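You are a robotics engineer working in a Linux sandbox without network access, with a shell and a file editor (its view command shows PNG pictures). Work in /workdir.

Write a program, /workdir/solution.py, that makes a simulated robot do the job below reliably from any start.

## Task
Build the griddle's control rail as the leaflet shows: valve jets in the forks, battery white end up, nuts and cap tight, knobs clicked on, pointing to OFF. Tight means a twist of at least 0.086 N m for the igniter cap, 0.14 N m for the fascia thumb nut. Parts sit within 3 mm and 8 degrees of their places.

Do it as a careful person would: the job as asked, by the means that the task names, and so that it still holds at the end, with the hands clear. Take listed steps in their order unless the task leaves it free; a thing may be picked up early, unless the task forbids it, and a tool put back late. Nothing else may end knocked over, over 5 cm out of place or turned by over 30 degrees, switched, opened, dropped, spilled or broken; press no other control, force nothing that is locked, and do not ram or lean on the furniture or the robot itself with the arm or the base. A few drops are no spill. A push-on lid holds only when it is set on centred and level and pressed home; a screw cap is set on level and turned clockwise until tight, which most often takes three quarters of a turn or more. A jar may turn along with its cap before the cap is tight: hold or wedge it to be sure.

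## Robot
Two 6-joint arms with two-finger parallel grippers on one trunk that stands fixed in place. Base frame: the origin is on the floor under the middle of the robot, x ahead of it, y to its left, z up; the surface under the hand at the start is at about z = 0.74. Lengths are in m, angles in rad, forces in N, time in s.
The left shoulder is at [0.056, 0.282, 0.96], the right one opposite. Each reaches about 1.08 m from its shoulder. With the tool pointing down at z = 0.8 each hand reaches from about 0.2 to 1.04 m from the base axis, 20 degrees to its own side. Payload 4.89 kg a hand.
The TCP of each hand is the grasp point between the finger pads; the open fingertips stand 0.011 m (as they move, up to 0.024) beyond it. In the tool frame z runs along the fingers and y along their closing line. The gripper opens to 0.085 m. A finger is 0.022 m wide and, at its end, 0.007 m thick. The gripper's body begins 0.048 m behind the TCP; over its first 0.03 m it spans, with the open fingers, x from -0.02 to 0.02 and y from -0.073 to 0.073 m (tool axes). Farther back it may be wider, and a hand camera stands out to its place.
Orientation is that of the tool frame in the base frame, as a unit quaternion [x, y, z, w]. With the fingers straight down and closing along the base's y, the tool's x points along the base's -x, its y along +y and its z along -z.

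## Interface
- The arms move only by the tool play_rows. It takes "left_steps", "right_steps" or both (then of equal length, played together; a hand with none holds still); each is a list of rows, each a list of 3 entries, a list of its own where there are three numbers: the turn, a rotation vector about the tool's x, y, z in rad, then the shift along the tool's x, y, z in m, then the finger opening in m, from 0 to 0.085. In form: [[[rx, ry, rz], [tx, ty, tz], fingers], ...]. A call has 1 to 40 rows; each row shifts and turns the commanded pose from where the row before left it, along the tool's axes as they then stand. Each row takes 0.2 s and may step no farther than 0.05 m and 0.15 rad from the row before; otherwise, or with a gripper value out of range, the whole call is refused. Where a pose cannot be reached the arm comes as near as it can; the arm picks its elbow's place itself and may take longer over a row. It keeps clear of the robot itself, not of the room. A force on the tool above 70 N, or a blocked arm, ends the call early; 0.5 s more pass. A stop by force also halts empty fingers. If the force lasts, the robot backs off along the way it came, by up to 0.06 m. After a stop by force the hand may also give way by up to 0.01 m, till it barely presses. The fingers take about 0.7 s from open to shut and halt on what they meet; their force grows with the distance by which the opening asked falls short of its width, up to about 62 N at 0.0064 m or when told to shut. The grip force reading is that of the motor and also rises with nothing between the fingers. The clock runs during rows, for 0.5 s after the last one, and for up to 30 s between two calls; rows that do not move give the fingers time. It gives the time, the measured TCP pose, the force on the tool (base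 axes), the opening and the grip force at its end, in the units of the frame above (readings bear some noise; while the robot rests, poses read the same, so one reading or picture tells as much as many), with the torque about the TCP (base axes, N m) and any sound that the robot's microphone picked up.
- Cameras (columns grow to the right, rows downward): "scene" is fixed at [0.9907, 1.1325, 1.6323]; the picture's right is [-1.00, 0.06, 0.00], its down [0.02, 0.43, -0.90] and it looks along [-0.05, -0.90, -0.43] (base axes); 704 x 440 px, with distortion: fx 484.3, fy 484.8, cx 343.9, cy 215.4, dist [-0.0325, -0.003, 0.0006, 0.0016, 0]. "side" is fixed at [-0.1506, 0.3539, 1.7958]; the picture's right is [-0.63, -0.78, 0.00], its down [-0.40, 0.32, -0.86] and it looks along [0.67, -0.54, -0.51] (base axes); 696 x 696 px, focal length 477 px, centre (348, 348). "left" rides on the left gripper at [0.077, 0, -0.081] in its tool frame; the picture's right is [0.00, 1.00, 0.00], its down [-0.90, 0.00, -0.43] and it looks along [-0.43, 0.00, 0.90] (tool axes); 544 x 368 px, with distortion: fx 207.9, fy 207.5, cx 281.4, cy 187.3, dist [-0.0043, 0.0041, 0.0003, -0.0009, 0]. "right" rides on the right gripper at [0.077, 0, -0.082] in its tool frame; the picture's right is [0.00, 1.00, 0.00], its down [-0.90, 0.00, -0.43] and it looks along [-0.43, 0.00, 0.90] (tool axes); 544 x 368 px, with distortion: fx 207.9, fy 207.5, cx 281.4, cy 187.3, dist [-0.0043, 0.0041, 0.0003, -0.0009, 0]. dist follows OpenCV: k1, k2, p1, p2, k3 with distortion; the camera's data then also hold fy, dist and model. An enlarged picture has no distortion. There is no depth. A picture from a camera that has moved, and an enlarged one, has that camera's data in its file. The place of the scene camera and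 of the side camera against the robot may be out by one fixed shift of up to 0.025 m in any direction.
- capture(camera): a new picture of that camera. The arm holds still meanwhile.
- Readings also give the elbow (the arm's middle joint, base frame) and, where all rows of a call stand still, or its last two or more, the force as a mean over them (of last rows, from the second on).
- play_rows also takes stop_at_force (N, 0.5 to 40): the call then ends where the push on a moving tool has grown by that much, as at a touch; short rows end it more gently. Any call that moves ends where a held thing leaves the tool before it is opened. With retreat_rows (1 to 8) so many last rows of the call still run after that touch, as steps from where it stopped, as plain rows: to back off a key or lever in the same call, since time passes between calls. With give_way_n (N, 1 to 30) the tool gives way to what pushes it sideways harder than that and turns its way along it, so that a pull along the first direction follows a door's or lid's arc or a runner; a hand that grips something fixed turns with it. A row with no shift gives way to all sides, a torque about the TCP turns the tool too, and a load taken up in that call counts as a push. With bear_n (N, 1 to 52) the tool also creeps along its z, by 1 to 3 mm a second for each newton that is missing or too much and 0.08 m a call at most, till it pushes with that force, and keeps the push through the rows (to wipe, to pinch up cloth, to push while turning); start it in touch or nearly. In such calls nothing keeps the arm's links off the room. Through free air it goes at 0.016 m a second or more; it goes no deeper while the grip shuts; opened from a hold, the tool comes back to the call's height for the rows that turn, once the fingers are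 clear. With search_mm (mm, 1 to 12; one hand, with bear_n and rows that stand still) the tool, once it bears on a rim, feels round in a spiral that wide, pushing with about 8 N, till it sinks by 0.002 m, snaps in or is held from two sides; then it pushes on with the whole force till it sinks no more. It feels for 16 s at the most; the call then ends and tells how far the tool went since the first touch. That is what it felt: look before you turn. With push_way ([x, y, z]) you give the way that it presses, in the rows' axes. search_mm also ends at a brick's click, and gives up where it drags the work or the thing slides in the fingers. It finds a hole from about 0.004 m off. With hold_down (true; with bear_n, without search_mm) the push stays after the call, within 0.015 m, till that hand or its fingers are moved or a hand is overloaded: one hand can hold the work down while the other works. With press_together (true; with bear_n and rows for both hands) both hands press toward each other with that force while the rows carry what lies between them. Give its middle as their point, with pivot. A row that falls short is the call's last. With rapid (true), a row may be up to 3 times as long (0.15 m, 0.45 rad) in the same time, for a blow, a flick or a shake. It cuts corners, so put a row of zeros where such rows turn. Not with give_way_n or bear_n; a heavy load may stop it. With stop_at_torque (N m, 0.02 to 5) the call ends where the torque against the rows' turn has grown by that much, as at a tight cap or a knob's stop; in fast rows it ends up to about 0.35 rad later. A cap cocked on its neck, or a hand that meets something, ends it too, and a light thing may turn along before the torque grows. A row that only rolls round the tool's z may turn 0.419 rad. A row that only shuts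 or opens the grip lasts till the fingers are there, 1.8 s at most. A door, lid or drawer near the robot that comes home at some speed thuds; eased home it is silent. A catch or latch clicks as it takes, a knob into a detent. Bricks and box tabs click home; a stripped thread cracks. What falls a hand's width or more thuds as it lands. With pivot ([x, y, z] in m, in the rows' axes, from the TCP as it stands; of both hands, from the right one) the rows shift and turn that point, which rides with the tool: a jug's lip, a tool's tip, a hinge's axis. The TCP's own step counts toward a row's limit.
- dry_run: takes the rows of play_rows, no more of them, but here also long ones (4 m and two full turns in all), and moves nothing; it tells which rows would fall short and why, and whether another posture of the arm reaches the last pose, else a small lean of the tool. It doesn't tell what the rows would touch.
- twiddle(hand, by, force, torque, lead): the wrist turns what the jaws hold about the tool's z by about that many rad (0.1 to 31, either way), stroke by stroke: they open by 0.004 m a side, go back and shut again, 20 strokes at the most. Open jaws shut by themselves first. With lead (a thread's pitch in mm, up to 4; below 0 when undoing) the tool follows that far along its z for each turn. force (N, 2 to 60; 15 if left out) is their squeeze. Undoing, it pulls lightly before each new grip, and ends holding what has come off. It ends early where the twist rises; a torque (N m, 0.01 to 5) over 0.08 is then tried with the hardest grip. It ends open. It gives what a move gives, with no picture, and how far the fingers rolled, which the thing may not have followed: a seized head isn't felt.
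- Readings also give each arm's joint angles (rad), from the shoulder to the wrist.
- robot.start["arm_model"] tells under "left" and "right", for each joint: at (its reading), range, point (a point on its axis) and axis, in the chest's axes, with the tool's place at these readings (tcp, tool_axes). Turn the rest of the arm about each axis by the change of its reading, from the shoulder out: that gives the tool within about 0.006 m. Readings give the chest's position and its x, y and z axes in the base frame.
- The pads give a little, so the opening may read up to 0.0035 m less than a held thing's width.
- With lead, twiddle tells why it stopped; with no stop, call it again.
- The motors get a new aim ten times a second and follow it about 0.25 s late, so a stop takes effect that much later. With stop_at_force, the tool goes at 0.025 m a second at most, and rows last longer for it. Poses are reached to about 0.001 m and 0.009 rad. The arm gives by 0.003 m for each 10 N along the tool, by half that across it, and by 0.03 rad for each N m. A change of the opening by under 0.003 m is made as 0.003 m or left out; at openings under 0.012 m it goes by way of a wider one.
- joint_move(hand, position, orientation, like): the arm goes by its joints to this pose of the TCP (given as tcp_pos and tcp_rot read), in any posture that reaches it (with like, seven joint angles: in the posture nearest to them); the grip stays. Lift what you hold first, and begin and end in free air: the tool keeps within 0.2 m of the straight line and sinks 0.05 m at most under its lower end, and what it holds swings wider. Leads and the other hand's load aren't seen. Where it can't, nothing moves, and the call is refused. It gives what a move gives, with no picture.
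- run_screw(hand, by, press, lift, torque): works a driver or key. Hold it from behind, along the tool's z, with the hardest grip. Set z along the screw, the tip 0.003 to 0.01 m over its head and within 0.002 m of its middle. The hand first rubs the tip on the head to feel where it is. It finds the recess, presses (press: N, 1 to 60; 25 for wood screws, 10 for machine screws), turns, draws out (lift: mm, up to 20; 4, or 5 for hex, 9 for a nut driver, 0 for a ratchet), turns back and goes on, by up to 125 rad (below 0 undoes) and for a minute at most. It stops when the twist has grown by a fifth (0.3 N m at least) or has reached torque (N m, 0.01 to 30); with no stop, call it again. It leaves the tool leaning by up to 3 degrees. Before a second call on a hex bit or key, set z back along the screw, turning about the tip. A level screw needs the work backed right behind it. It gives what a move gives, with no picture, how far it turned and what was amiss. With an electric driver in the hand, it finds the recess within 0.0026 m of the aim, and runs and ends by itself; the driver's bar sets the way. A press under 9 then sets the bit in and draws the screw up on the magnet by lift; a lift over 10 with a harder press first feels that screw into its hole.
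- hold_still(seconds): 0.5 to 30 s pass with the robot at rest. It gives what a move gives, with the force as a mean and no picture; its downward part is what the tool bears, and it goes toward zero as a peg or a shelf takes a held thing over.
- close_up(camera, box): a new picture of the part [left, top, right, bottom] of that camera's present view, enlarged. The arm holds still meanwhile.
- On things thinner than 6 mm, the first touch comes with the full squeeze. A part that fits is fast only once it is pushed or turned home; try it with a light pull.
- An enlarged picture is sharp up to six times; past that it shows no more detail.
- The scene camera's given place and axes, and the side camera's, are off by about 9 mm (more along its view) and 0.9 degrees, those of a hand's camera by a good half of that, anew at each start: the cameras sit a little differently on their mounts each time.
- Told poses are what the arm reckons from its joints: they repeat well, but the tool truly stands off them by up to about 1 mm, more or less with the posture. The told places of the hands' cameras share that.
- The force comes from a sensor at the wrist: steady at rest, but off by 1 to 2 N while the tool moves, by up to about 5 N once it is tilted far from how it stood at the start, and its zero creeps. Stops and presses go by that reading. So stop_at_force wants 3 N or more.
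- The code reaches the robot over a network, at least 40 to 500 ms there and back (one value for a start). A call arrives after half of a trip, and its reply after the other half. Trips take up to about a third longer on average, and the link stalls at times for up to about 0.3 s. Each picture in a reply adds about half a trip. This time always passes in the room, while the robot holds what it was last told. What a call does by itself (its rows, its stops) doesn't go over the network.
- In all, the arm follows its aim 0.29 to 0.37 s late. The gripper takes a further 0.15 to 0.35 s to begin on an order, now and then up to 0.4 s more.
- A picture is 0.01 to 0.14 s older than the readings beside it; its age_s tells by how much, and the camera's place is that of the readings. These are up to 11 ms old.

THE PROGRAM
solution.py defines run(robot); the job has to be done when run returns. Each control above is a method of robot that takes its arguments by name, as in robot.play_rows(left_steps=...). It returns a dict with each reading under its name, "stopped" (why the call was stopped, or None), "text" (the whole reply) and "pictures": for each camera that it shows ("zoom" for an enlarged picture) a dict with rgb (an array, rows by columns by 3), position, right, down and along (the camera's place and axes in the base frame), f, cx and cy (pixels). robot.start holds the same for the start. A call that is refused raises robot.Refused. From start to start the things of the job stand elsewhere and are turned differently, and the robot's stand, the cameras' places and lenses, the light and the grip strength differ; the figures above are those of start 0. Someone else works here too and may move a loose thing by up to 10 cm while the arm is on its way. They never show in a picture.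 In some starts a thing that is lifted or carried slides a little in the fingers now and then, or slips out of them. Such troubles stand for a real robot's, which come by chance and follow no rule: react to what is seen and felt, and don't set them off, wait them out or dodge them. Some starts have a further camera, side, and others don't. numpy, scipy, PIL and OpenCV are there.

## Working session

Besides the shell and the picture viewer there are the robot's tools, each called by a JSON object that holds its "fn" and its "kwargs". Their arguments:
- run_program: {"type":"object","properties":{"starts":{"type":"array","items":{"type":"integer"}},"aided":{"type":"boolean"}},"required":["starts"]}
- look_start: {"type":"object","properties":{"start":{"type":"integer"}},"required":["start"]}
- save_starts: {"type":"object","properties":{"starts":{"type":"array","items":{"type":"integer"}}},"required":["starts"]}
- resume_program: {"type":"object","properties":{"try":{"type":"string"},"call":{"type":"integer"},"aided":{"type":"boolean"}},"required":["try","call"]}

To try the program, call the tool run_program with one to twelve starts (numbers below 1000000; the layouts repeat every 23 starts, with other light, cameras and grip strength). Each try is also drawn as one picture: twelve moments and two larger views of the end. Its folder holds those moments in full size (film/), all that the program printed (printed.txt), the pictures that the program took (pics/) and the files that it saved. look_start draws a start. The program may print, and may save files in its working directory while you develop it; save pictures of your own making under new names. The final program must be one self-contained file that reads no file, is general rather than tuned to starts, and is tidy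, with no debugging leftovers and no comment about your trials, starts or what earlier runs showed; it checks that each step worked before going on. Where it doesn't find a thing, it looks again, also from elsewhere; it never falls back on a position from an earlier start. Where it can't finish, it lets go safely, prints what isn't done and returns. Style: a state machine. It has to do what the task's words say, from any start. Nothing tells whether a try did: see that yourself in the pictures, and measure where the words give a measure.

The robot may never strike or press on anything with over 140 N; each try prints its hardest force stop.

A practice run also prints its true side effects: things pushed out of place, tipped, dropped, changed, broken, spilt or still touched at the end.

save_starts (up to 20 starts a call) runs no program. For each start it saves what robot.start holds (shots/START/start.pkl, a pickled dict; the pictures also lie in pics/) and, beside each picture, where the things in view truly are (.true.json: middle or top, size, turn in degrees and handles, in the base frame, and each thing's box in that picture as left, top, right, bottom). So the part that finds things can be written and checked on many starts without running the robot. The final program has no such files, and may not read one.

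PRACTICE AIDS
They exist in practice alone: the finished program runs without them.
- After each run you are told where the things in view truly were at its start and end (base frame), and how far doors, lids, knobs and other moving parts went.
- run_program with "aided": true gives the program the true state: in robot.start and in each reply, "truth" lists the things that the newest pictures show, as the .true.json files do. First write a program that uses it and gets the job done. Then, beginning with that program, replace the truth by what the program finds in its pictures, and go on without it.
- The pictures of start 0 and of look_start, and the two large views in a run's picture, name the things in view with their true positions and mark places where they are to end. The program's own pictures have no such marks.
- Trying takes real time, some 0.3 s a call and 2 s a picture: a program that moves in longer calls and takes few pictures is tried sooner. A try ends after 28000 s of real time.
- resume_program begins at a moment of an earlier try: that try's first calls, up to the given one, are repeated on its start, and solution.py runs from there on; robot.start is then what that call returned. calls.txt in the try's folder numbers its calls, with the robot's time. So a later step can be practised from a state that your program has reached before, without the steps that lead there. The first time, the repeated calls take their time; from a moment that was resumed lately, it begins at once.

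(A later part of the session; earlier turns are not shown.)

```bash
cd /workdir/dev; ls; wc -l src/*; cat build.sh; ls ../runs | tail -30
```

```text
_a.py
_aa.py
_ab.py
_b.py
_c.py
_d.py
_e.py
_f.py
_g.py
_h.py
_i.py
_j.py
_k.py
_l.py
_m.py
_n.py
_nutloop.py
_nutloop2.py
_nutloop3.py
_o.py
_p.py
_q.py
_r.py
_s.py
_slips.py
_t.py
_u.py
_v.py
_w.py
_x.py
_y.py
_z.py
allcases.pk
allset.py
base0.py
bench.py
build.sh
dimfit.py
ed.py
exp
final_041.py
lg.sh
lib.py
lint.py
mc.py
models0.py
mont.py
nutb.py
nutbench.py
nutcases.pk
nutset.py
nuttrue.pk
pool.pk
sh.py
src
src_026
src_028
src_037
src_038
src_039
src_041
    97 src/00_head.py
   104 src/10_kin.py
    38 src/15_materials.py
   183 src/20_shapes.py
   153 src/25_parts.py
   101 src/30_camera.py
   152 src/40_fit.py
   160 src/45_rail.py
   108 src/48_bench.py
   346 src/50_search.py
   195 src/55_grips.py
   160 src/60_arm.py
   179 src/65_crew.py
   206 src/70_plan.py
   161 src/75_handle.py
   150 src/77_haul.py
   229 src/80_assemble.py
   202 src/90_job.py
  2924 total
#!/bin/bash
# build.sh [extra.py ...] : concatenates the sources into solution.py. With extras: dev build (devlog + extras); without: lines marked #dev are stripped
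cd /workdir
if [ $# -gt 0 ]; then cat dev/src/*.py dev/exp/devlog.py "$@" > solution.py; else cat dev/src/*.py | grep -v '#dev$' > solution.py; fi
python3 -m py_compile solution.py && wc -l solution.py
042_start197
042_start198
042_start199
042_start200
042_start201
042_start202
042_start203
042_start204
042_start205
042_start206
043_start202
044_start202
046_start110
047_start110
048_start110
049_start110
050_start202
051_start202
052_start210
052_start211
052_start213
052_start216
052_start220
052_start221
052_start222
052_start223
052_start225
052_start226
052_start227
052_start228
```

```bash
cd /workdir/dev; cat src/00_head.py src/55_grips.py src/65_crew.py
```

```text
"""Builds the griddle's control rail in the order of its leaflet.

Lengths are in metres, except in the shape tables, which are in millimetres.
A pose is a 4 x 4 matrix in the robot's base frame.
"""
import enum
import functools
import itertools
from dataclasses import dataclass

import cv2
import numpy as np
from scipy import ndimage
from scipy.spatial import ConvexHull, cKDTree
from scipy.spatial.transform import Rotation

HANDS = ("left", "right")
MM = 0.001
X, Y, Z = np.eye(3)


class Setback(Exception):
    """A step did not work; the state machine looks again and retries it."""


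# --------------------------------------------------------------------------
# Rigid geometry
# --------------------------------------------------------------------------

def unit(vector):
    return vector / max(np.linalg.norm(vector), 1e-12)


def turn(axis, angle=1.0):
    return cv2.Rodrigues(np.asarray(axis, float) * angle)[0]


def pose(rotation=None, position=(0, 0, 0)):
    result = np.eye(4)
    if rotation is not None:
        result[:3, :3] = rotation
    result[:3, 3] = position
    return result


def inverse(frame):
    return pose(frame[:3, :3].T, -frame[:3, :3].T @ frame[:3, 3])


def carry(frame, points):
    return np.asarray(points) @ frame[:3, :3].T + frame[:3, 3]


def shifted(frame, offset):
    return pose(frame[:3, :3], frame[:3, 3] + offset)


def turn_between(start, end):
    """The rotation vector, in the axes of start, that leads to end."""
    return Rotation.from_matrix(start[:3, :3].T @ end[:3, :3]).as_rotvec()


def angle_between(a, b):
    return float(np.arccos(np.clip(unit(a) @ unit(b), -1, 1)))


def angle_about(axis, a, b):
    a, b = a - axis * (a @ axis), b - axis * (b @ axis)
    return float(np.arctan2(axis @ np.cross(a, b), a @ b))


def swing(a, b):
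    """The least rotation that takes the direction a to b."""
    axis = np.cross(a, b)
    if np.linalg.norm(axis) < 1e-9:
        axis = np.cross(a, X if abs(a[0]) < 0.9 else Y)
    return turn(unit(axis), angle_between(a, b))


def wrap(angle):
    return (angle + np.pi) % (2 * np.pi) - np.pi


def blend(start, end, share):
    return pose(start[:3, :3] @ turn(turn_between(start, end), share),
                start[:3, 3] + share * (end[:3, 3] - start[:3, 3]))


def flattened(frame, level):
    return pose(turn(Z, angle_about(Z, X, frame[:3, 0])), (frame[0, 3], frame[1, 3], level))


def gap(a, b):
    return float(np.linalg.norm(a[:3, 3] - b[:3, 3]))


TOOL_DOWN = turn(Y, np.pi)


# --------------------------------------------------------------------------
# Grips, and the room they need
# --------------------------------------------------------------------------

PAD_HALF_WIDTH, PAD_LENGTH, PALM_DEPTH = 11 * MM, 38 * MM, 66 * MM
STANDOFF, LEAST_BEARING = 65 * MM, 4.5 * MM
LIFTS = np.arange(2, 81, 2) * MM
KNUCKLE = Shape(Solid(0.068 * sphere_points(40), "other", False), spacing=20)


@dataclass(frozen=True, eq=False)
class Grip:
    """The tool's pose in a part's frame, the width held, and the length over which the pads bear."""
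    tool: np.ndarray
    width: float
    bearing: float

    def spun(self, angle):
        return Grip(pose(turn(Z, angle)) @ self.tool, self.width, self.bearing)


def grip_at(shape, rotation, tips):
    """The grip with the tool so turned and the fingertips on both sides of a point, or None if it would not hold."""
    x, y, z = ((shape.face_points - tips) @ rotation).T
    between = (np.abs(x) < PAD_HALF_WIDTH + MM) & (z < MM)
    if not between.any() or z.min() < -PALM_DEPTH:
        return None
    edges = y[between].min(), y[between].max()
    on_pad = (np.abs(x) < PAD_HALF_WIDTH - 1.5 * MM) & (z < -1.5 * MM) & (z > -PAD_LENGTH)
    facing = shape.face_normals @ rotation[:, 1]
    contacts = [np.column_stack([x, z])[on_pad & (np.abs(y - edge) < 0.35 * MM) & (side * facing > 0.96)]
                for side, edge in zip((-1, 1), edges)]
    if (any(len(contact) < 3 or contact[:, 1].min() > -2.5 * MM for contact in contacts)
            or np.linalg.norm(contacts[0].mean(axis=0) - contacts[1].mean(axis=0)) > 3 * MM):
        return None
    width = edges[1] - edges[0]
    origin = tips + rotation @ [0, np.mean(edges), -fingertip(width)]
    return Grip(pose(rotation, origin), width, min(np.linalg.norm(np.ptp(c, axis=0)) for c in contacts))


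def grip_on(shape, azimuth, tilt, height, bite, aside=0.0):
    """The grip across a part's axis whose fingertips reach by bite past the axis at that height, or None."""
    rotation = turn(Z, azimuth) @ TOOL_DOWN @ turn(Y, tilt)
    return grip_at(shape, rotation, height * Z + rotation @ [-aside, 0, bite])


def spins(kind):
    """The turns about its axis under which a part stays the same."""
    return np.arange(0, 2 * np.pi - 0.01, kind.period or np.pi / 12)


@functools.cache
def fitting_grips(kind):
    """The grips from above with which a part can be put in its place."""
    grips = [grip_on(kind.shape, azimuth, lean, height * MM + PAD_HALF_WIDTH * abs(np.sin(lean)), 0)
             for height, azimuth, lean in itertools.product(kind.fingertips, kind.azimuths, kind.leans)]
    return [grip.spun(angle) for grip in grips for angle in spins(kind)]


@functools.cache
def all_grips(kind):
    """Grips from every side, for turning a part over or bringing it nearer, and their poses as one array."""
    top = kind.shape.corners[:, 2].max()
    grips = []
    for azimuth in np.arange(0, kind.period - 0.01, np.pi / 12) if kind.period else [0.0]:
        for tilt in np.radians(np.arange(-180, 180, 15)):
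            scant = top < 15 * MM and abs(tilt) > 2  # a low part that stands on its head leaves little to take
            bites = (0.5, 2, 3.5, 7) if scant else (0.5, 3.5, 7, 12)
            for height, bite, aside in itertools.product((0.3, 0.5, 0.7), bites, (-5.5, 0, 5.5)):
                grip = grip_on(kind.shape, azimuth, tilt, height * top, bite * MM, aside * MM)
                if grip and grip.bearing > LEAST_BEARING:
                    grips.append(grip)
    grips = fitting_grips(kind) + [grip.spun(angle) for grip in grips for angle in spins(kind)]
    return grips, np.array([grip.tool for grip in grips])


def makeshift_grips(part):
    """Grips on any two opposite faces of a part as it lies, the most upright first."""
    shape, down = part.kind.shape, -part.frame[2, :3]
    walls = np.flatnonzero(np.abs(shape.face_normals @ down) < 0.5)
    for lean, index in itertools.product(np.radians((0, 15, -15, 30, -30, 45, -45)), walls[::len(walls) // 400 + 1]):
        across = shape.face_normals[index]
        along = turn(across, lean) @ unit(down - across * (down @ across))
        grip = grip_at(shape, np.column_stack([np.cross(across, along), across, along]),
                       shape.face_points[index] + 3 * MM * along)
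        if grip and grip.bearing > LEAST_BEARING:
            yield grip


class Room:
    """The free space over the bench. The leaflet leans back from just behind the board."""

    LEAFLET_FOOT, LEAFLET_SLOPE, LEAFLET_HEIGHT = 0.205, 0.45, 0.27

    def __init__(self, bench, without=()):
        self.bench = bench
        self.screens = [(shape, inverse(frame)) for shape, frame in bench.bodies(without) if shape in (RAIL, FASCIA)]
        self.points = np.vstack([carry(frame, np.vstack([shape.face_points, shape.edge_points]))
                                 for shape, frame in bench.bodies(without)])
        self.points = self.points[np.argsort(self.points[:, 2])]

    def above_ground(self, points):
        """The least distance of points from the table, the board and the leaflet."""
        x, y, z = self.bench.local(points).T
        leaflet = np.maximum.reduce([self.LEAFLET_FOOT + self.LEAFLET_SLOPE * (z + BOARD_HEIGHT) - x,
                                     z - self.LEAFLET_HEIGHT, np.abs(y) - 0.32])
        return float(min(np.min(points[:, 2] - self.bench.ground(points, 3.5 * MM)), leaflet.min()))

    def off_things(self, shape, frame, enough):
        """The distance of a shape from the things on the bench, up to what is enough."""
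        corners = carry(frame, shape.corners)
        near = self.points[np.searchsorted(self.points[:, 2], corners[:, 2].min() - enough):]
        near = near[(near[:, 1] > corners[:, 1].min() - enough) & (near[:, 1] < corners[:, 1].max() + enough)]
        local = carry(inverse(frame), near)
        low, high = shape.corners.min(axis=0) - enough, shape.corners.max(axis=0) + enough
        return float(shape.depths(local[np.all((local > low) & (local < high), axis=1)]).min(initial=enough))

    def spares_wrist(self, arm, tool):
        return all(self.above_ground(knuckle[None]) > KNUCKLE.radius
                   and self.off_things(KNUCKLE, pose(None, knuckle), MM) >= MM
                   for knuckle in arm.kinematics.knuckles(tool))

    def clears(self, shape, frame, margin):
        return (self.above_ground(carry(frame, shape.corners)) > margin
                and self.off_things(shape, frame, margin) >= margin)

    def shows(self, arm, tool, point):
        """Whether the rail and the fascia leave the hand's camera a clear view of a point."""
        eye = carry(tool, arm.camera.mount[:3, 3])
        points = ball(point + 0.02 * unit(eye - point), 0.008)
        return all(shape.hides(carry(back, points), carry(back, eye)).mean() < 0.2 for shape, back in self.screens)

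    def holds(self, shape, frame):
        """Whether a part can be set down at a pose."""
        return self.bench.clearance(shape, frame) > -MM and self.off_things(shape, frame, 0.01) >= 0.01

    def admits(self, arm, tool, width, margin):
        """Whether the gripper can come to a pose, see and close on something of that width there, and lift it."""
        shut, opened = gripper_shape(width), gripper_shape(opening_for(width, margin))
        standoff, lifted, tips = backed(tool, STANDOFF), shifted(tool, 0.03 * Z), carry(tool, fingertip(width) * Z)
        way_in = [shifted(standoff, 0.06 * Z), shifted(standoff, 0.03 * Z), standoff, blend(standoff, tool, 0.5)]
        return (not self.bench.shuns(tool)
                and all(self.above_ground(carry(backed(tool, distance * MM), shut.corners)) > 1.2 * MM
                        for distance in (0, 4, 8, 14))
                and self.above_ground(carry(tool, opened.corners[opened.corners[:, 2] < 0])) > 3 * MM + margin
                and arm.kinematics.reaches(tool, standoff, lifted)
                and self.spares_wrist(arm, tool) and self.off_things(opened, tool, margin) >= margin
                and all(self.clears(shut, shifted(tool, height * Z), MM) for height in (0, 0.03, 0.06))
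                and all(self.clears(opened, frame, margin) for frame in way_in)
                and self.shows(arm, standoff, tips) and self.shows(arm, lifted, tips + 0.03 * Z))

    def takes_shut(self, arm, tool, margin):
        """Whether the gripper, shut and empty, keeps clear of the things and off the ground at a pose."""
        shut = gripper_shape(0)
        return (arm.kinematics.reaches(tool) and self.above_ground(carry(tool, shut.corners)) > 0.5 * MM
                and self.above_ground(carry(tool, shut.corners[shut.corners[:, 2] < 0])) > margin
                and self.off_things(shut, tool, margin) >= margin and self.spares_wrist(arm, tool))

    def passes(self, arm, tool, margin):
        """Whether the hand, with what it holds, keeps clear of everything at a pose."""
        return (arm.kinematics.reaches(tool) and self.spares_wrist(arm, tool)
                and all(self.clears(*body, margin) for body in arm.bodies(tool)))

    def overhangs(self, shape, frame):
        """Whether a part that is lifted straight up from a pose would catch on something."""
        corners, back = carry(frame, shape.corners), inverse(frame)
        over = self.points[np.all((self.points > corners.min(axis=0)) & (self.points < corners.max(axis=0) + Z), axis=1)]
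        over = over[shape.depths(carry(back, over)) > 0]
        return any(shape.depths(carry(back, over - height * Z)).min(initial=0) < -MM for height in LIFTS)

    def way_out(self, arm):
        """The shortest level shift after which the hand can lift what it has just taken, or None."""
        shifts = (distance * way for distance in np.arange(5, 61, 5) * MM for way in circle_points(16))
        return next((shift for shift in shifts
                     if all(self.passes(arm, shifted(arm.aim, shift + height * Z), 2 * MM) for height in LIFTS[1::2])), None)

    def spots(self):
        """Places on the table or the board, no farther off than the rail, and how far round each is free and level."""
        bench = self.bench
        points = Grid(bench.board, (-0.2, 0.02), (-0.6, 0.52), 0.0125).points.reshape(-1, 3)
        points = points[bench.on_table(points, -0.055)]
        points[:, 2] = bench.ground(points)
        level = sum(4 * MM * (bench.on_board(points, -reach) == bench.on_board(points, reach))
                    for reach in np.arange(4, 61, 4) * MM)
        return points, np.minimum(level, cKDTree(self.points[::3, :2]).query(points[:, :2])[0])


def opening_for(width, margin):
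    return min(width + 2 * (margin + 1.5 * MM), WIDE_OPEN)


def backed(tool, distance):
    return shifted(tool, -distance * tool[:3, 2])


# --------------------------------------------------------------------------
# Both arms together: moving about and looking round
# --------------------------------------------------------------------------

TABLE_LEVEL = 0.74
HIGH_LEVEL = TABLE_LEVEL + 0.24
SURVEY_BOX = (0.2, 0.0, 0.83, 0.63)
SURVEY_STATIONS = (0.44, 0.18, -0.12, -0.37, -0.62)
SURVEY_SHIFTS = ((0, 0), (0.03, 0.11), (-0.05, -0.09))
# Distance, heading, slant and lean of the views from which a camera is measured against the rail.
GAUGING_VIEWS = ((0.26, 0, 0.1, 0), (0.16, 0, 0.5, 0), (0.16, 1.5, 0.5, 0), (0.16, -1.5, 0.5, 0),
                 (0.16, -2.4, 0.5, 0), (0.17, -0.9, 0.9, 0.5), (0.17, 0, 1.0, 0.6))


class Crew:
    """The two arms. One works while the other waits out of its way."""

    def __init__(self, robot):
        self.arms = [Arm(robot, hand) for hand in HANDS]
        self.bench = None
        self.surveys = 0

    def other(self, arm):
        return self.arms[arm is self.arms[0]]

    def nearer(self, point):
        return self.arms[int(point[1] < 0)]

    def park(self, arm):
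        place = pose(TOOL_DOWN, (0.48, 0.6 * arm.side, 1.05))
        if gap(arm.tool, place) > 0.01:
            arm.go_over(place, HIGH_LEVEL)

    def travel(self, arm, target, alone=True):
        """Moves to the target at the lowest level at which the way is clear."""
        if alone:
            self.park(self.other(arm))
        room = Room(self.bench)
        for level in np.arange(min(arm.aim[2, 3], target[2, 3]), HIGH_LEVEL + 0.1, 0.02):
            start = arm.raised(arm.aim, level)
            rows = arm.sweep(start, arm.raised(target, level))
            if all(room.passes(arm, blend(a, b, share), 0.014 if a is not start and b is not rows[-1] else 0.006)
                   for share in (0.5, 0.25, 0.75) for a, b in zip([start] + rows, rows)):
                return arm.go_over(target, level)
        raise Setback("there is no clear way for the " + arm.hand + " hand")

    def play_both(self, paths, **options):
        """Runs both hands through their poses together."""
        left, right = (arm.rows(path) for arm, path in zip(self.arms, paths))
        reply = self.arms[0].robot.play_rows(**left, **right, **options)
        for arm in self.arms:
            arm.resync(reply)
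        if reply["stopped"]:
            raise Setback("the hands were stopped: " + reply["stopped"])

    def survey(self):
        """Pictures of the whole bench from above, each time from somewhat different places."""
        dx, dy = SURVEY_SHIFTS[self.surveys % len(SURVEY_SHIFTS)]
        self.surveys += 1
        views = []
        for y in SURVEY_STATIONS:
            arm = self.arms[int(y < 0)]
            tool = arm.camera.tool_for(np.array([0.8 + dx, y + dy, TABLE_LEVEL]), 0.39, -arm.side * np.pi / 2, 0)
            tool[:3, 3] = arm.kinematics.drawn_in(tool[:3, 3], tool[:3, 2])[0]
            arm.opening = WIDE_OPEN
            self.park(self.other(arm))
            arm.go_over(tool, HIGH_LEVEL)
            views.append(arm.look(box=np.round(np.tile(arm.camera.size, 2) * SURVEY_BOX).astype(int).tolist()))
        return views

    def gauge(self, arm, board, rail, survey):
        """Measures a hand's camera against its end of the rail. Returns where it finds the board and that end."""
        end, views = (0, 0.16 * arm.side, 0), []
        point = carry(rail, end) + 0.048 * Z
        self.park(self.other(arm))
        for distance, heading, slant, lean in GAUGING_VIEWS:
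            tool = arm.raised(arm.camera.tool_for(point, distance, heading * arm.side, slant, lean), rail[2, 3] + 0.13)
            tool[:3, 3] = arm.kinematics.drawn_in(tool[:3, 3], tool[:3, 2])[0]
            if arm.kinematics.reaches(tool):
                arm.go_over(tool, rail[2, 3] + 0.13)
                views.append(arm.look(ball(point, 0.054)))
        board, rail = measure_camera(board, rail, views, [view for view in survey if view.camera is arm.camera])
        supports = [edge_support(RAIL, rail, [view]) for view in views]
        trace("gauge", arm.hand, rail[:3, 3], board[:3, 3], np.round(supports, 2), arm.camera.correction[:3, 3])  #dev
        if np.mean(supports) < 0.55 or min(supports) < 0.42:
            raise Setback("the rail was not seen clearly")
        return board, carry(rail, end)

    def find_bench(self, views):
        """Finds the board and the rail in a survey, and measures both cameras."""
        board = find_board(views, TABLE_LEVEL)
        for arm in self.arms:
            arm.camera.correction = np.eye(4)
            balance(arm.camera, views, board)
        board, rail = calibrate(board, board, views, (16, 12, 9, 6, 4, 3))
        trace("rough", edge_support(RAIL, rail, views))  #dev
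        if edge_support(RAIL, rail, views) < 0.4:
            board, rail = calibrate(board, find_bar(views, board), views, (16, 12, 9, 6, 4, 3))
        (board, right), (other, left) = (self.gauge(arm, board, rail, views) for arm in reversed(self.arms))
        if abs(left[2] - right[2]) > 4 * MM:
            raise Setback("the hands do not agree on the rail's height")
        rail = pose(turn(Z, angle_about(Z, Y, left - right)), (left + right) / 2)
        self.bench = Bench(flattened(blend(board, other, 0.5), rail[2, 3]), rail, views)

    def viewpoints(self, arm, point):
        """Poses from which a hand's camera has a clear view of a point, the handiest first."""
        room = Room(self.bench)
        for lean, (heading, slant) in itertools.product((0, 0.3, 0.6), (
                (0, 0.35), (-1.3, 0.6), (1.3, 0.6), (0, 0), (-0.6, 0.6), (0.6, 0.6), (-2.3, 0.5), (2.3, 0.5))):
            tool = arm.camera.tool_for(point, 0.21, heading * arm.side, slant + 0.7 * lean, lean)
            tool = shifted(tool, max(0.0, self.bench.level + 0.115 - tool[2, 3]) * Z)
            if room.passes(arm, tool, 0.016) and room.shows(arm, tool, point):
                yield tool

    def close_views(self, point, radius, count=2, arm=None):
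        """Close views of a place from directions well apart, as they are taken."""
        arm, sights = arm or self.nearer(point), []
        arm.opening = WIDE_OPEN
        for tool in self.viewpoints(arm, point):
            sight = point - carry(tool, arm.camera.mount[:3, 3])
            if all(angle_between(sight, other) > 0.45 for other in sights):
                sights.append(sight)
                self.travel(arm, tool)
                yield arm.look(ball(point, radius))
                if len(sights) == count:
                    return

    def inspect(self, seed, arm=None):
        """Looks closely at a seed, and adds the parts that clearly are there. Returns a doubtful one, or None."""
        bench = self.bench
        charts = [Chart(view, bench, bench.bodies()) for view in self.close_views(seed.point, 0.058, arm=arm)]
        seeds = [seed] if charts else []
        while seeds:
            part = identify(list(filter(bench.missing, seeds[0].kinds)), seeds[0].point, charts, bench, bench.bodies())
            trace("inspect", seeds[0].point, [k.name for k in seeds[0].kinds], describe(part))  #dev
            if part is None or part.score < GOOD_SCORE:
                return part
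            bench.loose.append(part)
            for chart in charts:
                chart.explain(bench.bodies())
            seeds = [other for other in charts[0].seeds()
                     if other.promise > 0.5 and np.linalg.norm(other.point - seed.point) < 0.035]
        return None

    def take_stock(self, views, thorough):
        """Drops the parts that are no longer where they were, and looks for all that are missing."""
        bench = self.bench
        charts = [Chart(view, bench, bench.bodies(without=bench.loose)) for view in views]
        bench.loose = [part for part in bench.loose if still_there(part, charts, bench)]
        if bench.missing(KINDS["fascia"]):
            bench.loose += filter(None, [find_fascia(views, bench, (0.006,) + (0.05, 0.09) * thorough, bench.bodies())])
        tried, doubtful, last = [], [], self.arms[1].tool[:3, 3]
        while True:
            for chart in charts:
                chart.explain(bench.bodies())
            seeds = [seed for chart in charts for seed in chart.seeds()
                     if seed.promise > (0.1 if thorough else 0.22) and any(map(bench.missing, seed.kinds))
                     and all(np.linalg.norm(seed.point - point) > 0.012 for point in tried)]
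            if not seeds:
                break
            seed = max(seeds, key=lambda seed: (
                (seed.promise + (seed.promise > 0.45)) * (1 if bench.missing(seed.kinds[0]) else 0.3)
                + 0.3 * (self.nearer(seed.point) is self.nearer(last)) - np.linalg.norm(seed.point - last) / 2))
            last = seed.point
            tried.append(last)
            doubtful += filter(None, [self.inspect(seed)])
        if bench.fitted or thorough:
            self.search_deck()
        if thorough:
            bench.admit(doubtful)

    def search_deck(self):
        """Looks along the top of what is built for missing parts that have fallen onto it."""
        bench = self.bench
        for y in np.linspace(-0.192, 0.192, 9):
            if kinds := [kind for kind in KINDS.values() if kind.telltales and bench.missing(kind)]:
                self.inspect(Seed(carry(bench.rail, (0, y, bench.deck[1] - bench.level + 0.012)), kinds, 1))
```

```bash
cd /workdir/dev; cat src/70_plan.py src/75_handle.py
```

```text
# --------------------------------------------------------------------------
# Planning how a part gets from where it lies to its place
# --------------------------------------------------------------------------

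MARGINS = (4 * MM, 2.5 * MM, 1.2 * MM)
STEEPEST = np.radians(62)
HOVER, EASY_REACH = 22 * MM, 0.89


@dataclass
class Move:
    """One pick and one put: to the part's place, or to a spot from which that is easier."""
    arm: Arm
    part: Part
    grip: Grip
    target: np.ndarray
    margin: float
    final: bool


def lean_of(tool):
    return angle_between(tool[:3, 2], -Z)


def strain(arm, tool):
    """How awkward a pose is: leaning, the wrist rolled far, the camera turned away from the robot."""
    return lean_of(tool) + 0.1 * abs(arm.kinematics.roll(tool)) + 0.1 * tool[0, 0]


class Planner:
    """Plans the next move of one part. With another part given, it only gets out of that one's way."""

    def __init__(self, crew, part, in_way_of=None, ignored=()):
        self.crew, self.part, self.kind, self.in_way_of = crew, part, part.kind, in_way_of
        self.room = Room(crew.bench, without=[part, *ignored])
        self.seats = crew.bench.open_seats(part.kind)

    @functools.cache
    def put(self, arm, seat, grip):
        """The easiest of a seat's equal poses at which the arm can put the part with that grip, or None."""
        targets = [self.seats[seat] @ pose(turn(Z, angle)) for angle in spins(self.kind)]
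        targets = [target for target in targets if arm.kinematics.reaches(
            target @ grip.tool, shifted(target @ grip.tool, (self.kind.entry + HOVER) * Z))]
        for target in sorted(targets, key=lambda target: strain(arm, target @ grip.tool)):
            if self.room.admits(arm, shifted(target @ grip.tool, self.kind.drop * Z), grip.width, MARGINS[-1]):
                return target
        return None

    def placers(self):
        """The arms that can put the part in a seat."""
        return [arm for arm in self.crew.arms if any(self.put(arm, seat, grip) is not None
                for seat in range(len(self.seats)) for grip in fitting_grips(self.kind))]

    def remoteness(self, point):
        return min((np.linalg.norm((point - arm.kinematics.base)[:2]) for arm in self.placers), default=0)

    def direct(self, frame, margin):
        """The move from that pose straight to a seat, or None."""
        side = frame[1, 3]
        takes = {arm: sorted((grip for grip in fitting_grips(self.kind) if lean_of(frame @ grip.tool) < STEEPEST
                              and arm.kinematics.reaches(frame @ grip.tool)),
                             key=lambda grip: strain(arm, frame @ grip.tool) - 100 * grip.bearing)
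                 for arm in self.placers}
        admitted = functools.cache(lambda arm, grip: self.room.admits(arm, frame @ grip.tool, grip.width, margin))
        for seat in sorted(range(len(self.seats)), key=lambda seat: -abs(self.seats[seat][1, 3] - side)):
            for arm in sorted(takes, key=lambda arm: -arm.side * (side + self.seats[seat][1, 3])):
                for grip in takes[arm]:
                    if self.put(arm, seat, grip) is not None and admitted(arm, grip):
                        return Move(arm, self.part, grip, self.put(arm, seat, grip), margin, True)
        return None

    def rest(self, grip, tilt):
        """The pose in which the held part is set down at a tilt, before any turn about the vertical."""
        across = grip.tool[:3, 1]
        side = np.cross(across, Z)
        side *= -1 if side @ grip.tool[:3, 2] > 0 else 1
        up = np.sin(tilt) * side + np.cos(tilt) * Z
        rest = pose(np.array([np.cross(across, up), across, up]) if tilt else None)
        return shifted(rest, -self.kind.shape.lowest(rest) * Z)

    def firm_grips(self, arm, frame, margin, tilt):
        """Grips that the arm can take at that pose, with the rest that each leads to; the best first, one of a sort."""
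        grips, tools = all_grips(self.kind)
        ways = tools[:, :3, 2]
        now = np.arccos(np.clip(-ways @ frame[2, :3], -1, 1))
        then = np.arccos(np.clip(np.hypot(ways[:, 0], ways[:, 1]) * np.sin(tilt) - ways[:, 2] * np.cos(tilt), -1, 1))
        askew = np.abs(tools[:, :3, 1] @ frame[2, :3])
        usable = (np.maximum(now, then) < STEEPEST) & (askew < 0.5)
        costs = (np.maximum(now, then) + 0.2 * (now + then) + (askew > 0.3)
                 - 60 * np.minimum([grip.bearing for grip in grips], 0.012))
        sorts, most_fall = set(), (7 * MM if tilt else 3 * MM) if self.kind.name == "nut" else 0
        for index in np.flatnonzero(usable)[np.argsort(costs[usable], kind="stable")]:
            grip = grips[index]
            sort = tuple(np.round(grip.tool[:3, ::2], 1).ravel())
            if sort not in sorts and self.room.admits(arm, frame @ grip.tool, grip.width, margin):
                rest = self.rest(grip, tilt)
                lacking = 2 * MM - gripper_shape(grip.width).lowest(rest @ grip.tool)
                if lacking < most_fall:
                    sorts.add(sort)
                    yield grip, shifted(rest, max(lacking, 0) * Z)

    def set_downs(self, arm, grip, rest):
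        """Poses on free spots at which the held part can be set down, a few to a spot and turned well apart."""
        held = self.part.frame @ grip.tool
        rest = shifted(rest, -carry(rest, self.kind.shape.centre) * [1, 1, 0])
        for spot in self.spots:
            frames = {yaw: pose(turn(Z, yaw), spot) @ rest for yaw in np.arange(0, 6.28, np.pi / 6)}
            costs = {yaw: strain(arm, frame @ grip.tool) + 0.1 * np.linalg.norm(turn_between(held, frame @ grip.tool))
                     for yaw, frame in frames.items() if arm.kinematics.reaches(frame @ grip.tool)}
            taken = []
            for yaw in sorted(costs, key=costs.get):
                if (all(abs(wrap(yaw - other)) > 1.4 for other in taken)
                        and self.room.holds(self.kind.shape, frames[yaw])
                        and self.room.admits(arm, frames[yaw] @ grip.tool, grip.width, MARGINS[0])):
                    taken.append(yaw)
                    yield frames[yaw]

    def spots(self):
        """Free spots, well apart; first the roomy ones on the board that are in easy reach on the way to a seat."""
        spots, free = self.room.spots()
        radius = self.kind.shape.radius
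        usable = (free > 0.4 * radius + 0.012) & (self.in_way_of.distances(spots) > 0.1 if self.in_way_of else True)
        spots, cramped = spots[usable], np.maximum(radius + 0.02 - free[usable], 0)
        costs = (np.linalg.norm(spots - self.part.centre, axis=1)
                 + np.min([np.linalg.norm(spots - seat[:3, 3], axis=1) for seat in self.seats], axis=0)
                 + 25 * cramped + 0.1 * ~self.crew.bench.on_board(spots, -0.035)
                 + [self.remoteness(spot) > EASY_REACH for spot in spots])
        chosen = []
        for spot in spots[np.argsort(costs)]:
            if all(np.linalg.norm(spot - other) > 0.024 for other in chosen):
                chosen.append(spot)
        return chosen

    def staged(self, margin, tilt, wanted, tries):
        """The move to a spot at which the part, let go at that tilt, comes to rest in a way that is wanted."""
        for arm in sorted(self.crew.arms, key=lambda arm: -arm.side * self.part.centre[1]):
            for grip, rest in itertools.islice(self.firm_grips(arm, self.part.frame, margin, tilt), 4):
                for target in itertools.islice(self.set_downs(arm, grip, rest), tries):
                    if wanted(righted(self.kind.shape, target)):
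                        return Move(arm, self.part, grip, target, margin, False)
        return None

    def can_stand_up(self, frame):
        """Whether the part, if it lay at about that pose, could be stood up in one move."""
        return all(any(next(self.firm_grips(arm, shifted(frame, offset), MARGINS[0], tilt), None)
                       for tilt in self.kind.standing for arm in self.crew.arms)
                   for offset in (0.008 * (X + Y), -0.008 * (X + Y)))

    def rescued(self, margin):
        """The move that takes the part, just as it lies, to a spot with more room round it."""
        shape, frame = self.part.body
        takes = ((arm, grip) for grip in makeshift_grips(self.part) for arm in self.crew.arms
                 if self.room.admits(arm, frame @ grip.tool, grip.width, margin))
        for arm, grip in itertools.islice(takes, 4):
            lowest = min(shape.lowest(frame), gripper_shape(grip.width).lowest(frame @ grip.tool) - 2 * MM)
            for target in itertools.islice(self.set_downs(arm, grip, shifted(frame, -lowest * Z)), 100):
                if gap(target, frame) > 0.04 and self.room.off_things(shape, target, 0.045) >= 0.045:
                    return Move(arm, self.part, grip, target, margin, False)
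        return None

    def options(self):
        """Moves, or None where there is no such move, from the best sort to the worst."""
        part, is_fascia = self.part, self.kind.name == "fascia"
        if not self.in_way_of and not (is_fascia and self.room.overhangs(*part.body)):
            yield from (self.direct(part.frame, margin) for margin in MARGINS)
        if is_fascia:
            yield plan_haul(self)
            return
        ways = list(itertools.product(MARGINS, self.kind.standing))
        yield from (self.staged(*way, lambda frame: self.direct(frame, MARGINS[0]), 18) for way in ways)
        if part.tilt > 0.1 or self.in_way_of:
            yield from (self.staged(*way, lambda frame: True, 1) for way in ways)
        for margin in MARGINS if part.tilt > 1.2 else ():
            yield self.staged(margin, self.kind.lying, self.can_stand_up, 16)
            if part.tilt > 2.4:
                yield self.staged(margin, self.kind.lying, lambda frame: True, 1)
        yield from (self.rescued(margin) for margin in MARGINS)

    def next_move(self):
        return next(filter(None, self.options()), None)


def plan_step(crew, kind):
    """The next move for any loose part of a kind; where all are hemmed in, one that takes a neighbour away."""
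    bench = crew.bench
    parts = sorted((part for part in bench.loose if part.kind is kind), key=lambda part: (part.tilt > 0.1, -part.score))
    for part in parts:
        if move := Planner(crew, part).next_move():
            return move
    for part in parts:
        distances = {other: part.distances(other.centre[None])[0] for other in bench.loose
                     if other is not part and other.kind.name != "fascia"}
        near = sorted((other for other in distances if distances[other] < (0.2 if kind.name == "fascia" else 0.08)),
                      key=distances.get)
        for count, other in enumerate(near, 1):
            if Planner(crew, part, ignored=near[:count]).next_move():
                if move := Planner(crew, other, in_way_of=part).next_move():
                    return move
    bench.shunned.clear()
    bench.loose = [other for other in bench.loose
                   if all(part.distances(other.centre[None])[0] > 0.04 for part in parts)]
    raise Setback(f"there is no way to take a {kind.name}" if parts else f"no loose {kind.name} is known")


# --------------------------------------------------------------------------
# Picking parts up and setting them down
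# --------------------------------------------------------------------------

def refind(part, views, bench):
    """Corrects a loose part's pose by new views. Where they do not show it about as it lay, it is forgotten."""
    shape, frame = part.body
    others = bench.bodies(without=[part])
    freedom = slack(1e-4 if abs(frame[2, 2]) > 0.9999 else 0.03, 0.2, 0.005, 0.0006)
    reaches = (9, 6) * (shape is FASCIA) + (4, 3, 2, 1.3, 0.8, 0.6)
    found = Part(part.kind, respun(shape, fit(shape, frame, views, freedom, reaches, np.eye(3), others), views, others))
    charts = [Chart(view, bench, others) for view in views]
    found.score = verdict(found, charts, bench, others)
    trace("refound", describe(found), 1000 * (found.centre - part.centre))  #dev
    snap("refound", views[0], [found.body])  #dev
    if found.score < FAIR_SCORE:
        bench.loose.remove(part)
        raise Setback(f"the {part.kind.name} is not where it was")
    if shape is NUT and frame[2, 2] > 0.7 and (right := right_end_up(found, charts, bench, others)) is not found:
        part.frame = right.frame
        raise Setback("the nut stands on its head")
    if not part.kind.period:
        found.frame[:3, :3] = swing(frame[:3, 2], found.frame[:3, 2]) @ frame[:3, :3]
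    part.frame = found.frame


def close_on(arm, part, grip, margin):
    """Comes down on a part from just above it and shuts the fingers."""
    tool = part.frame @ grip.tool @ pose(None, -arm.off_centre * Y)
    arm.go(backed(tool, STANDOFF - 0.005))
    if arm.touch(tool, 5, step=0.005):
        arm.go(backed(tool, STANDOFF))
        raise Setback(f"the fingers met something on the way to the {part.kind.name}")
    arm.follow([tool])
    arm.set_fingers(0)
    arm.heard = ""
    trace("shut", grip.width, arm.width)  #dev
    if not grip.width - 4.5 * MM < arm.width < grip.width + 2 * MM:
        arm.set_fingers(opening_for(max(grip.width, arm.width), margin))
        arm.go(backed(tool, STANDOFF))
        raise Setback(f"the fingers did not close well on the {part.kind.name}")
    arm.held = Part(part.kind, inverse(tool) @ part.frame)


def pick_up(crew, move):
    """Looks at the part again from just above it, takes it and lifts it. The grip is shunned unless all that works."""
    arm, part, grip, bench = move.arm, move.part, move.grip, crew.bench
    bench.shunned.append(part.frame @ grip.tool)
    arm.opening = opening_for(grip.width, move.margin)
    crew.travel(arm, backed(part.frame @ grip.tool, STANDOFF))
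    refind(part, [arm.look(part.kind.shape.surround(part.frame, 0.02))], bench)
    bench.loose.remove(part)
    close_on(arm, part, grip, move.margin)
    tool, room = bench.shunned.pop(), Room(bench)
    trace("overhung", room.overhangs(*part.body))  #dev
    if room.overhangs(*part.body) and (shift := room.way_out(arm)) is not None:
        trace("way out", shift)  #dev
        part.frame = shifted(part.frame, shift)
        arm.touch(shifted(arm.aim, shift + 2 * MM * Z), 8)
    if arm.touch(shifted(arm.aim, 0.03 * Z), 11, step=0.005):
        bench.shunned.append(tool)
        raise Setback(f"the {part.kind.name} is stuck")


def measure_hold(arm, view):
    """Finds how the held part really sits between the fingers, in which it may have slid and turned."""
    held, tool = arm.held, view.tool
    keep("hold", view=view, kind=held.kind.name, frame=held.frame)  #dev
    shape, centre = held.kind.shape, carry(tool, held.centre)
    spin = 0.01 if held.kind.name in ("valve", "fascia") else 0.1
    slides = [-depth * MM * tool[2, :3] for depth in range(0, 16, 3)] + [along * MM * X for along in (-5, -2.5, 2.5)]

    def best_of(turns, asides, give):
        guesses = (tool @ pose(turn(angles), held.centre + slide + aside * Y) @ pose(None, -held.centre) @ held.frame
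                   for angles, aside, slide in itertools.product(turns, asides, slides))
        frames = [fit(shape, guess, [view], np.array([*give, spin, 0.003, 0.001, 0.003]), axes=tool[:3, :3])
                  for guess in guesses]
        return max((Part(held.kind, frame, edge_support(shape, frame, [view])) for frame in frames),
                   key=lambda part: part.score)

    straight = best_of([np.zeros(3)], (0, -1.2 * MM, 1.2 * MM), (0.012, 0.006))
    askew = best_of([0.006 / shape.radius * pitch * Y for pitch in range(-2, 3)] + [0.025 * X, -0.025 * X],
                    [(straight.centre - centre) @ tool[:3, 1]], (0.03, 0.06))
    best = askew if askew.score > straight.score + 0.06 else straight
    if best.score < 0.4:
        raise Setback(f"the {held.kind.name} is not seen between the fingers")
    best.frame = respun(*best.body, [view])
    offset = likeliest_offset(best.centre - centre, unit(best.centre - view.eye), tool[:3, 1], 40e-6 / shape.radius)
    for p in (best,): trace("hold", round(straight.score, 2), round(askew.score, 2), round(edge_support(*best.body, [view]), 2), tw(pose(None, held.centre), pose(tool[:3, :3].T @ p.frame[:3, :3] @ held.frame[:3, :3].T, carry(inverse(tool), p.centre))), (1000 * offset @ tool[:3, :3]).round(2) if p is best else "")  #dev
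    arm.held = Part(held.kind, inverse(tool) @ shifted(best.frame, centre + offset - best.centre))
    arm.off_centre = np.clip(arm.off_centre + 0.6 * offset @ tool[:3, 1], -1.5 * MM, 1.5 * MM)
    trace("off centre", arm.hand, 1000 * arm.off_centre)  #dev


def likeliest_offset(seen, sight, closing, range_doubt):
    """One picture tells little along its line of sight. A small offset is taken as it is, a large one as a slide."""
    slid = abs(seen @ np.cross(sight, closing))
    expected = np.diag(np.array([0.7 * MM, 0.7 * MM, max(0.7 * MM, 2 * (slid - MM))]) ** 2)
    return expected @ np.linalg.solve(expected + range_doubt ** 2 * np.outer(sight, sight), seen)


def check_hold(arm):
    measure_hold(arm, arm.look(arm.held.kind.shape.surround(arm.tool @ arm.held.frame, 0.015)))


def let_go(arm, margin):
    """Opens the fingers and draws them back."""
    arm.held = None
    arm.set_fingers(opening_for(arm.width + MM, margin))
    arm.go(backed(arm.aim, STANDOFF), step=0.025)


def put_down(crew, arm, target):
    """Sets the held part down at a free place. One that is left on its side may roll, so it is looked at anew."""
    planned = target @ inverse(arm.held.frame)
    crew.travel(arm, shifted(planned, 0.03 * Z))
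    check_hold(arm)
    tool = aligned(arm, target, any_spin=True)
    arm.go(shifted(tool, 0.025 * Z))
    if arm.touch(shifted(tool, 0.005 * Z), 6, step=0.005):
        crew.bench.shunned.append(planned)
        arm.go(shifted(tool, 0.03 * Z))
        raise Setback("the spot for setting a part down is not free")
    arm.touch(shifted(tool, -0.005 * Z), 3, step=0.001)
    frame = shifted(tool @ arm.held.frame, (arm.tool - tool)[:3, 3] * [1, 1, 0])
    part = Part(arm.held.kind, righted(arm.held.kind.shape, frame))
    let_go(arm, MARGINS[0])
    if target[2, 2] > 0.999:
        crew.bench.loose.append(part)
    else:
        crew.bench.admit(filter(None, [crew.inspect(Seed(part.centre, [part.kind], 1), arm)]))


def righted(shape, frame):
    """Where a part comes to rest: one that is let go leaning a little falls onto its foot."""
    corners = carry(frame, shape.corners)
    foot = corners[corners[:, 2].argmin()]
    return pose(swing(frame[:3, 2], Z), foot) @ pose(None, -foot) @ frame if frame[2, 2] > 0.7 else frame


def lift(arm):
    if arm.tool[2, 3] < HIGH_LEVEL - 0.06:
        arm.go(arm.raised(arm.aim, arm.aim[2, 3] + 0.05), step=0.01)


def leave(arm):
    """Lowers what the hand holds, if anything, until it rests on what is under it, and lets it go."""
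    if arm.held:
        arm.touch(shifted(arm.aim, (TABLE_LEVEL - arm.aim[2, 3]) * Z), 4, step=0.004)
        let_go(arm, MARGINS[0])


def aligned(arm, target, any_spin=False):
    """The tool pose that has the held part at the target; a round part's own spin is left out."""
    frame = arm.held.frame
    if any_spin or not arm.held.kind.period:
        now = arm.aim @ frame
        target = pose(swing(now[:3, 2], target[:3, 2]) @ now[:3, :3], target[:3, 3])
    return target @ inverse(frame)
```

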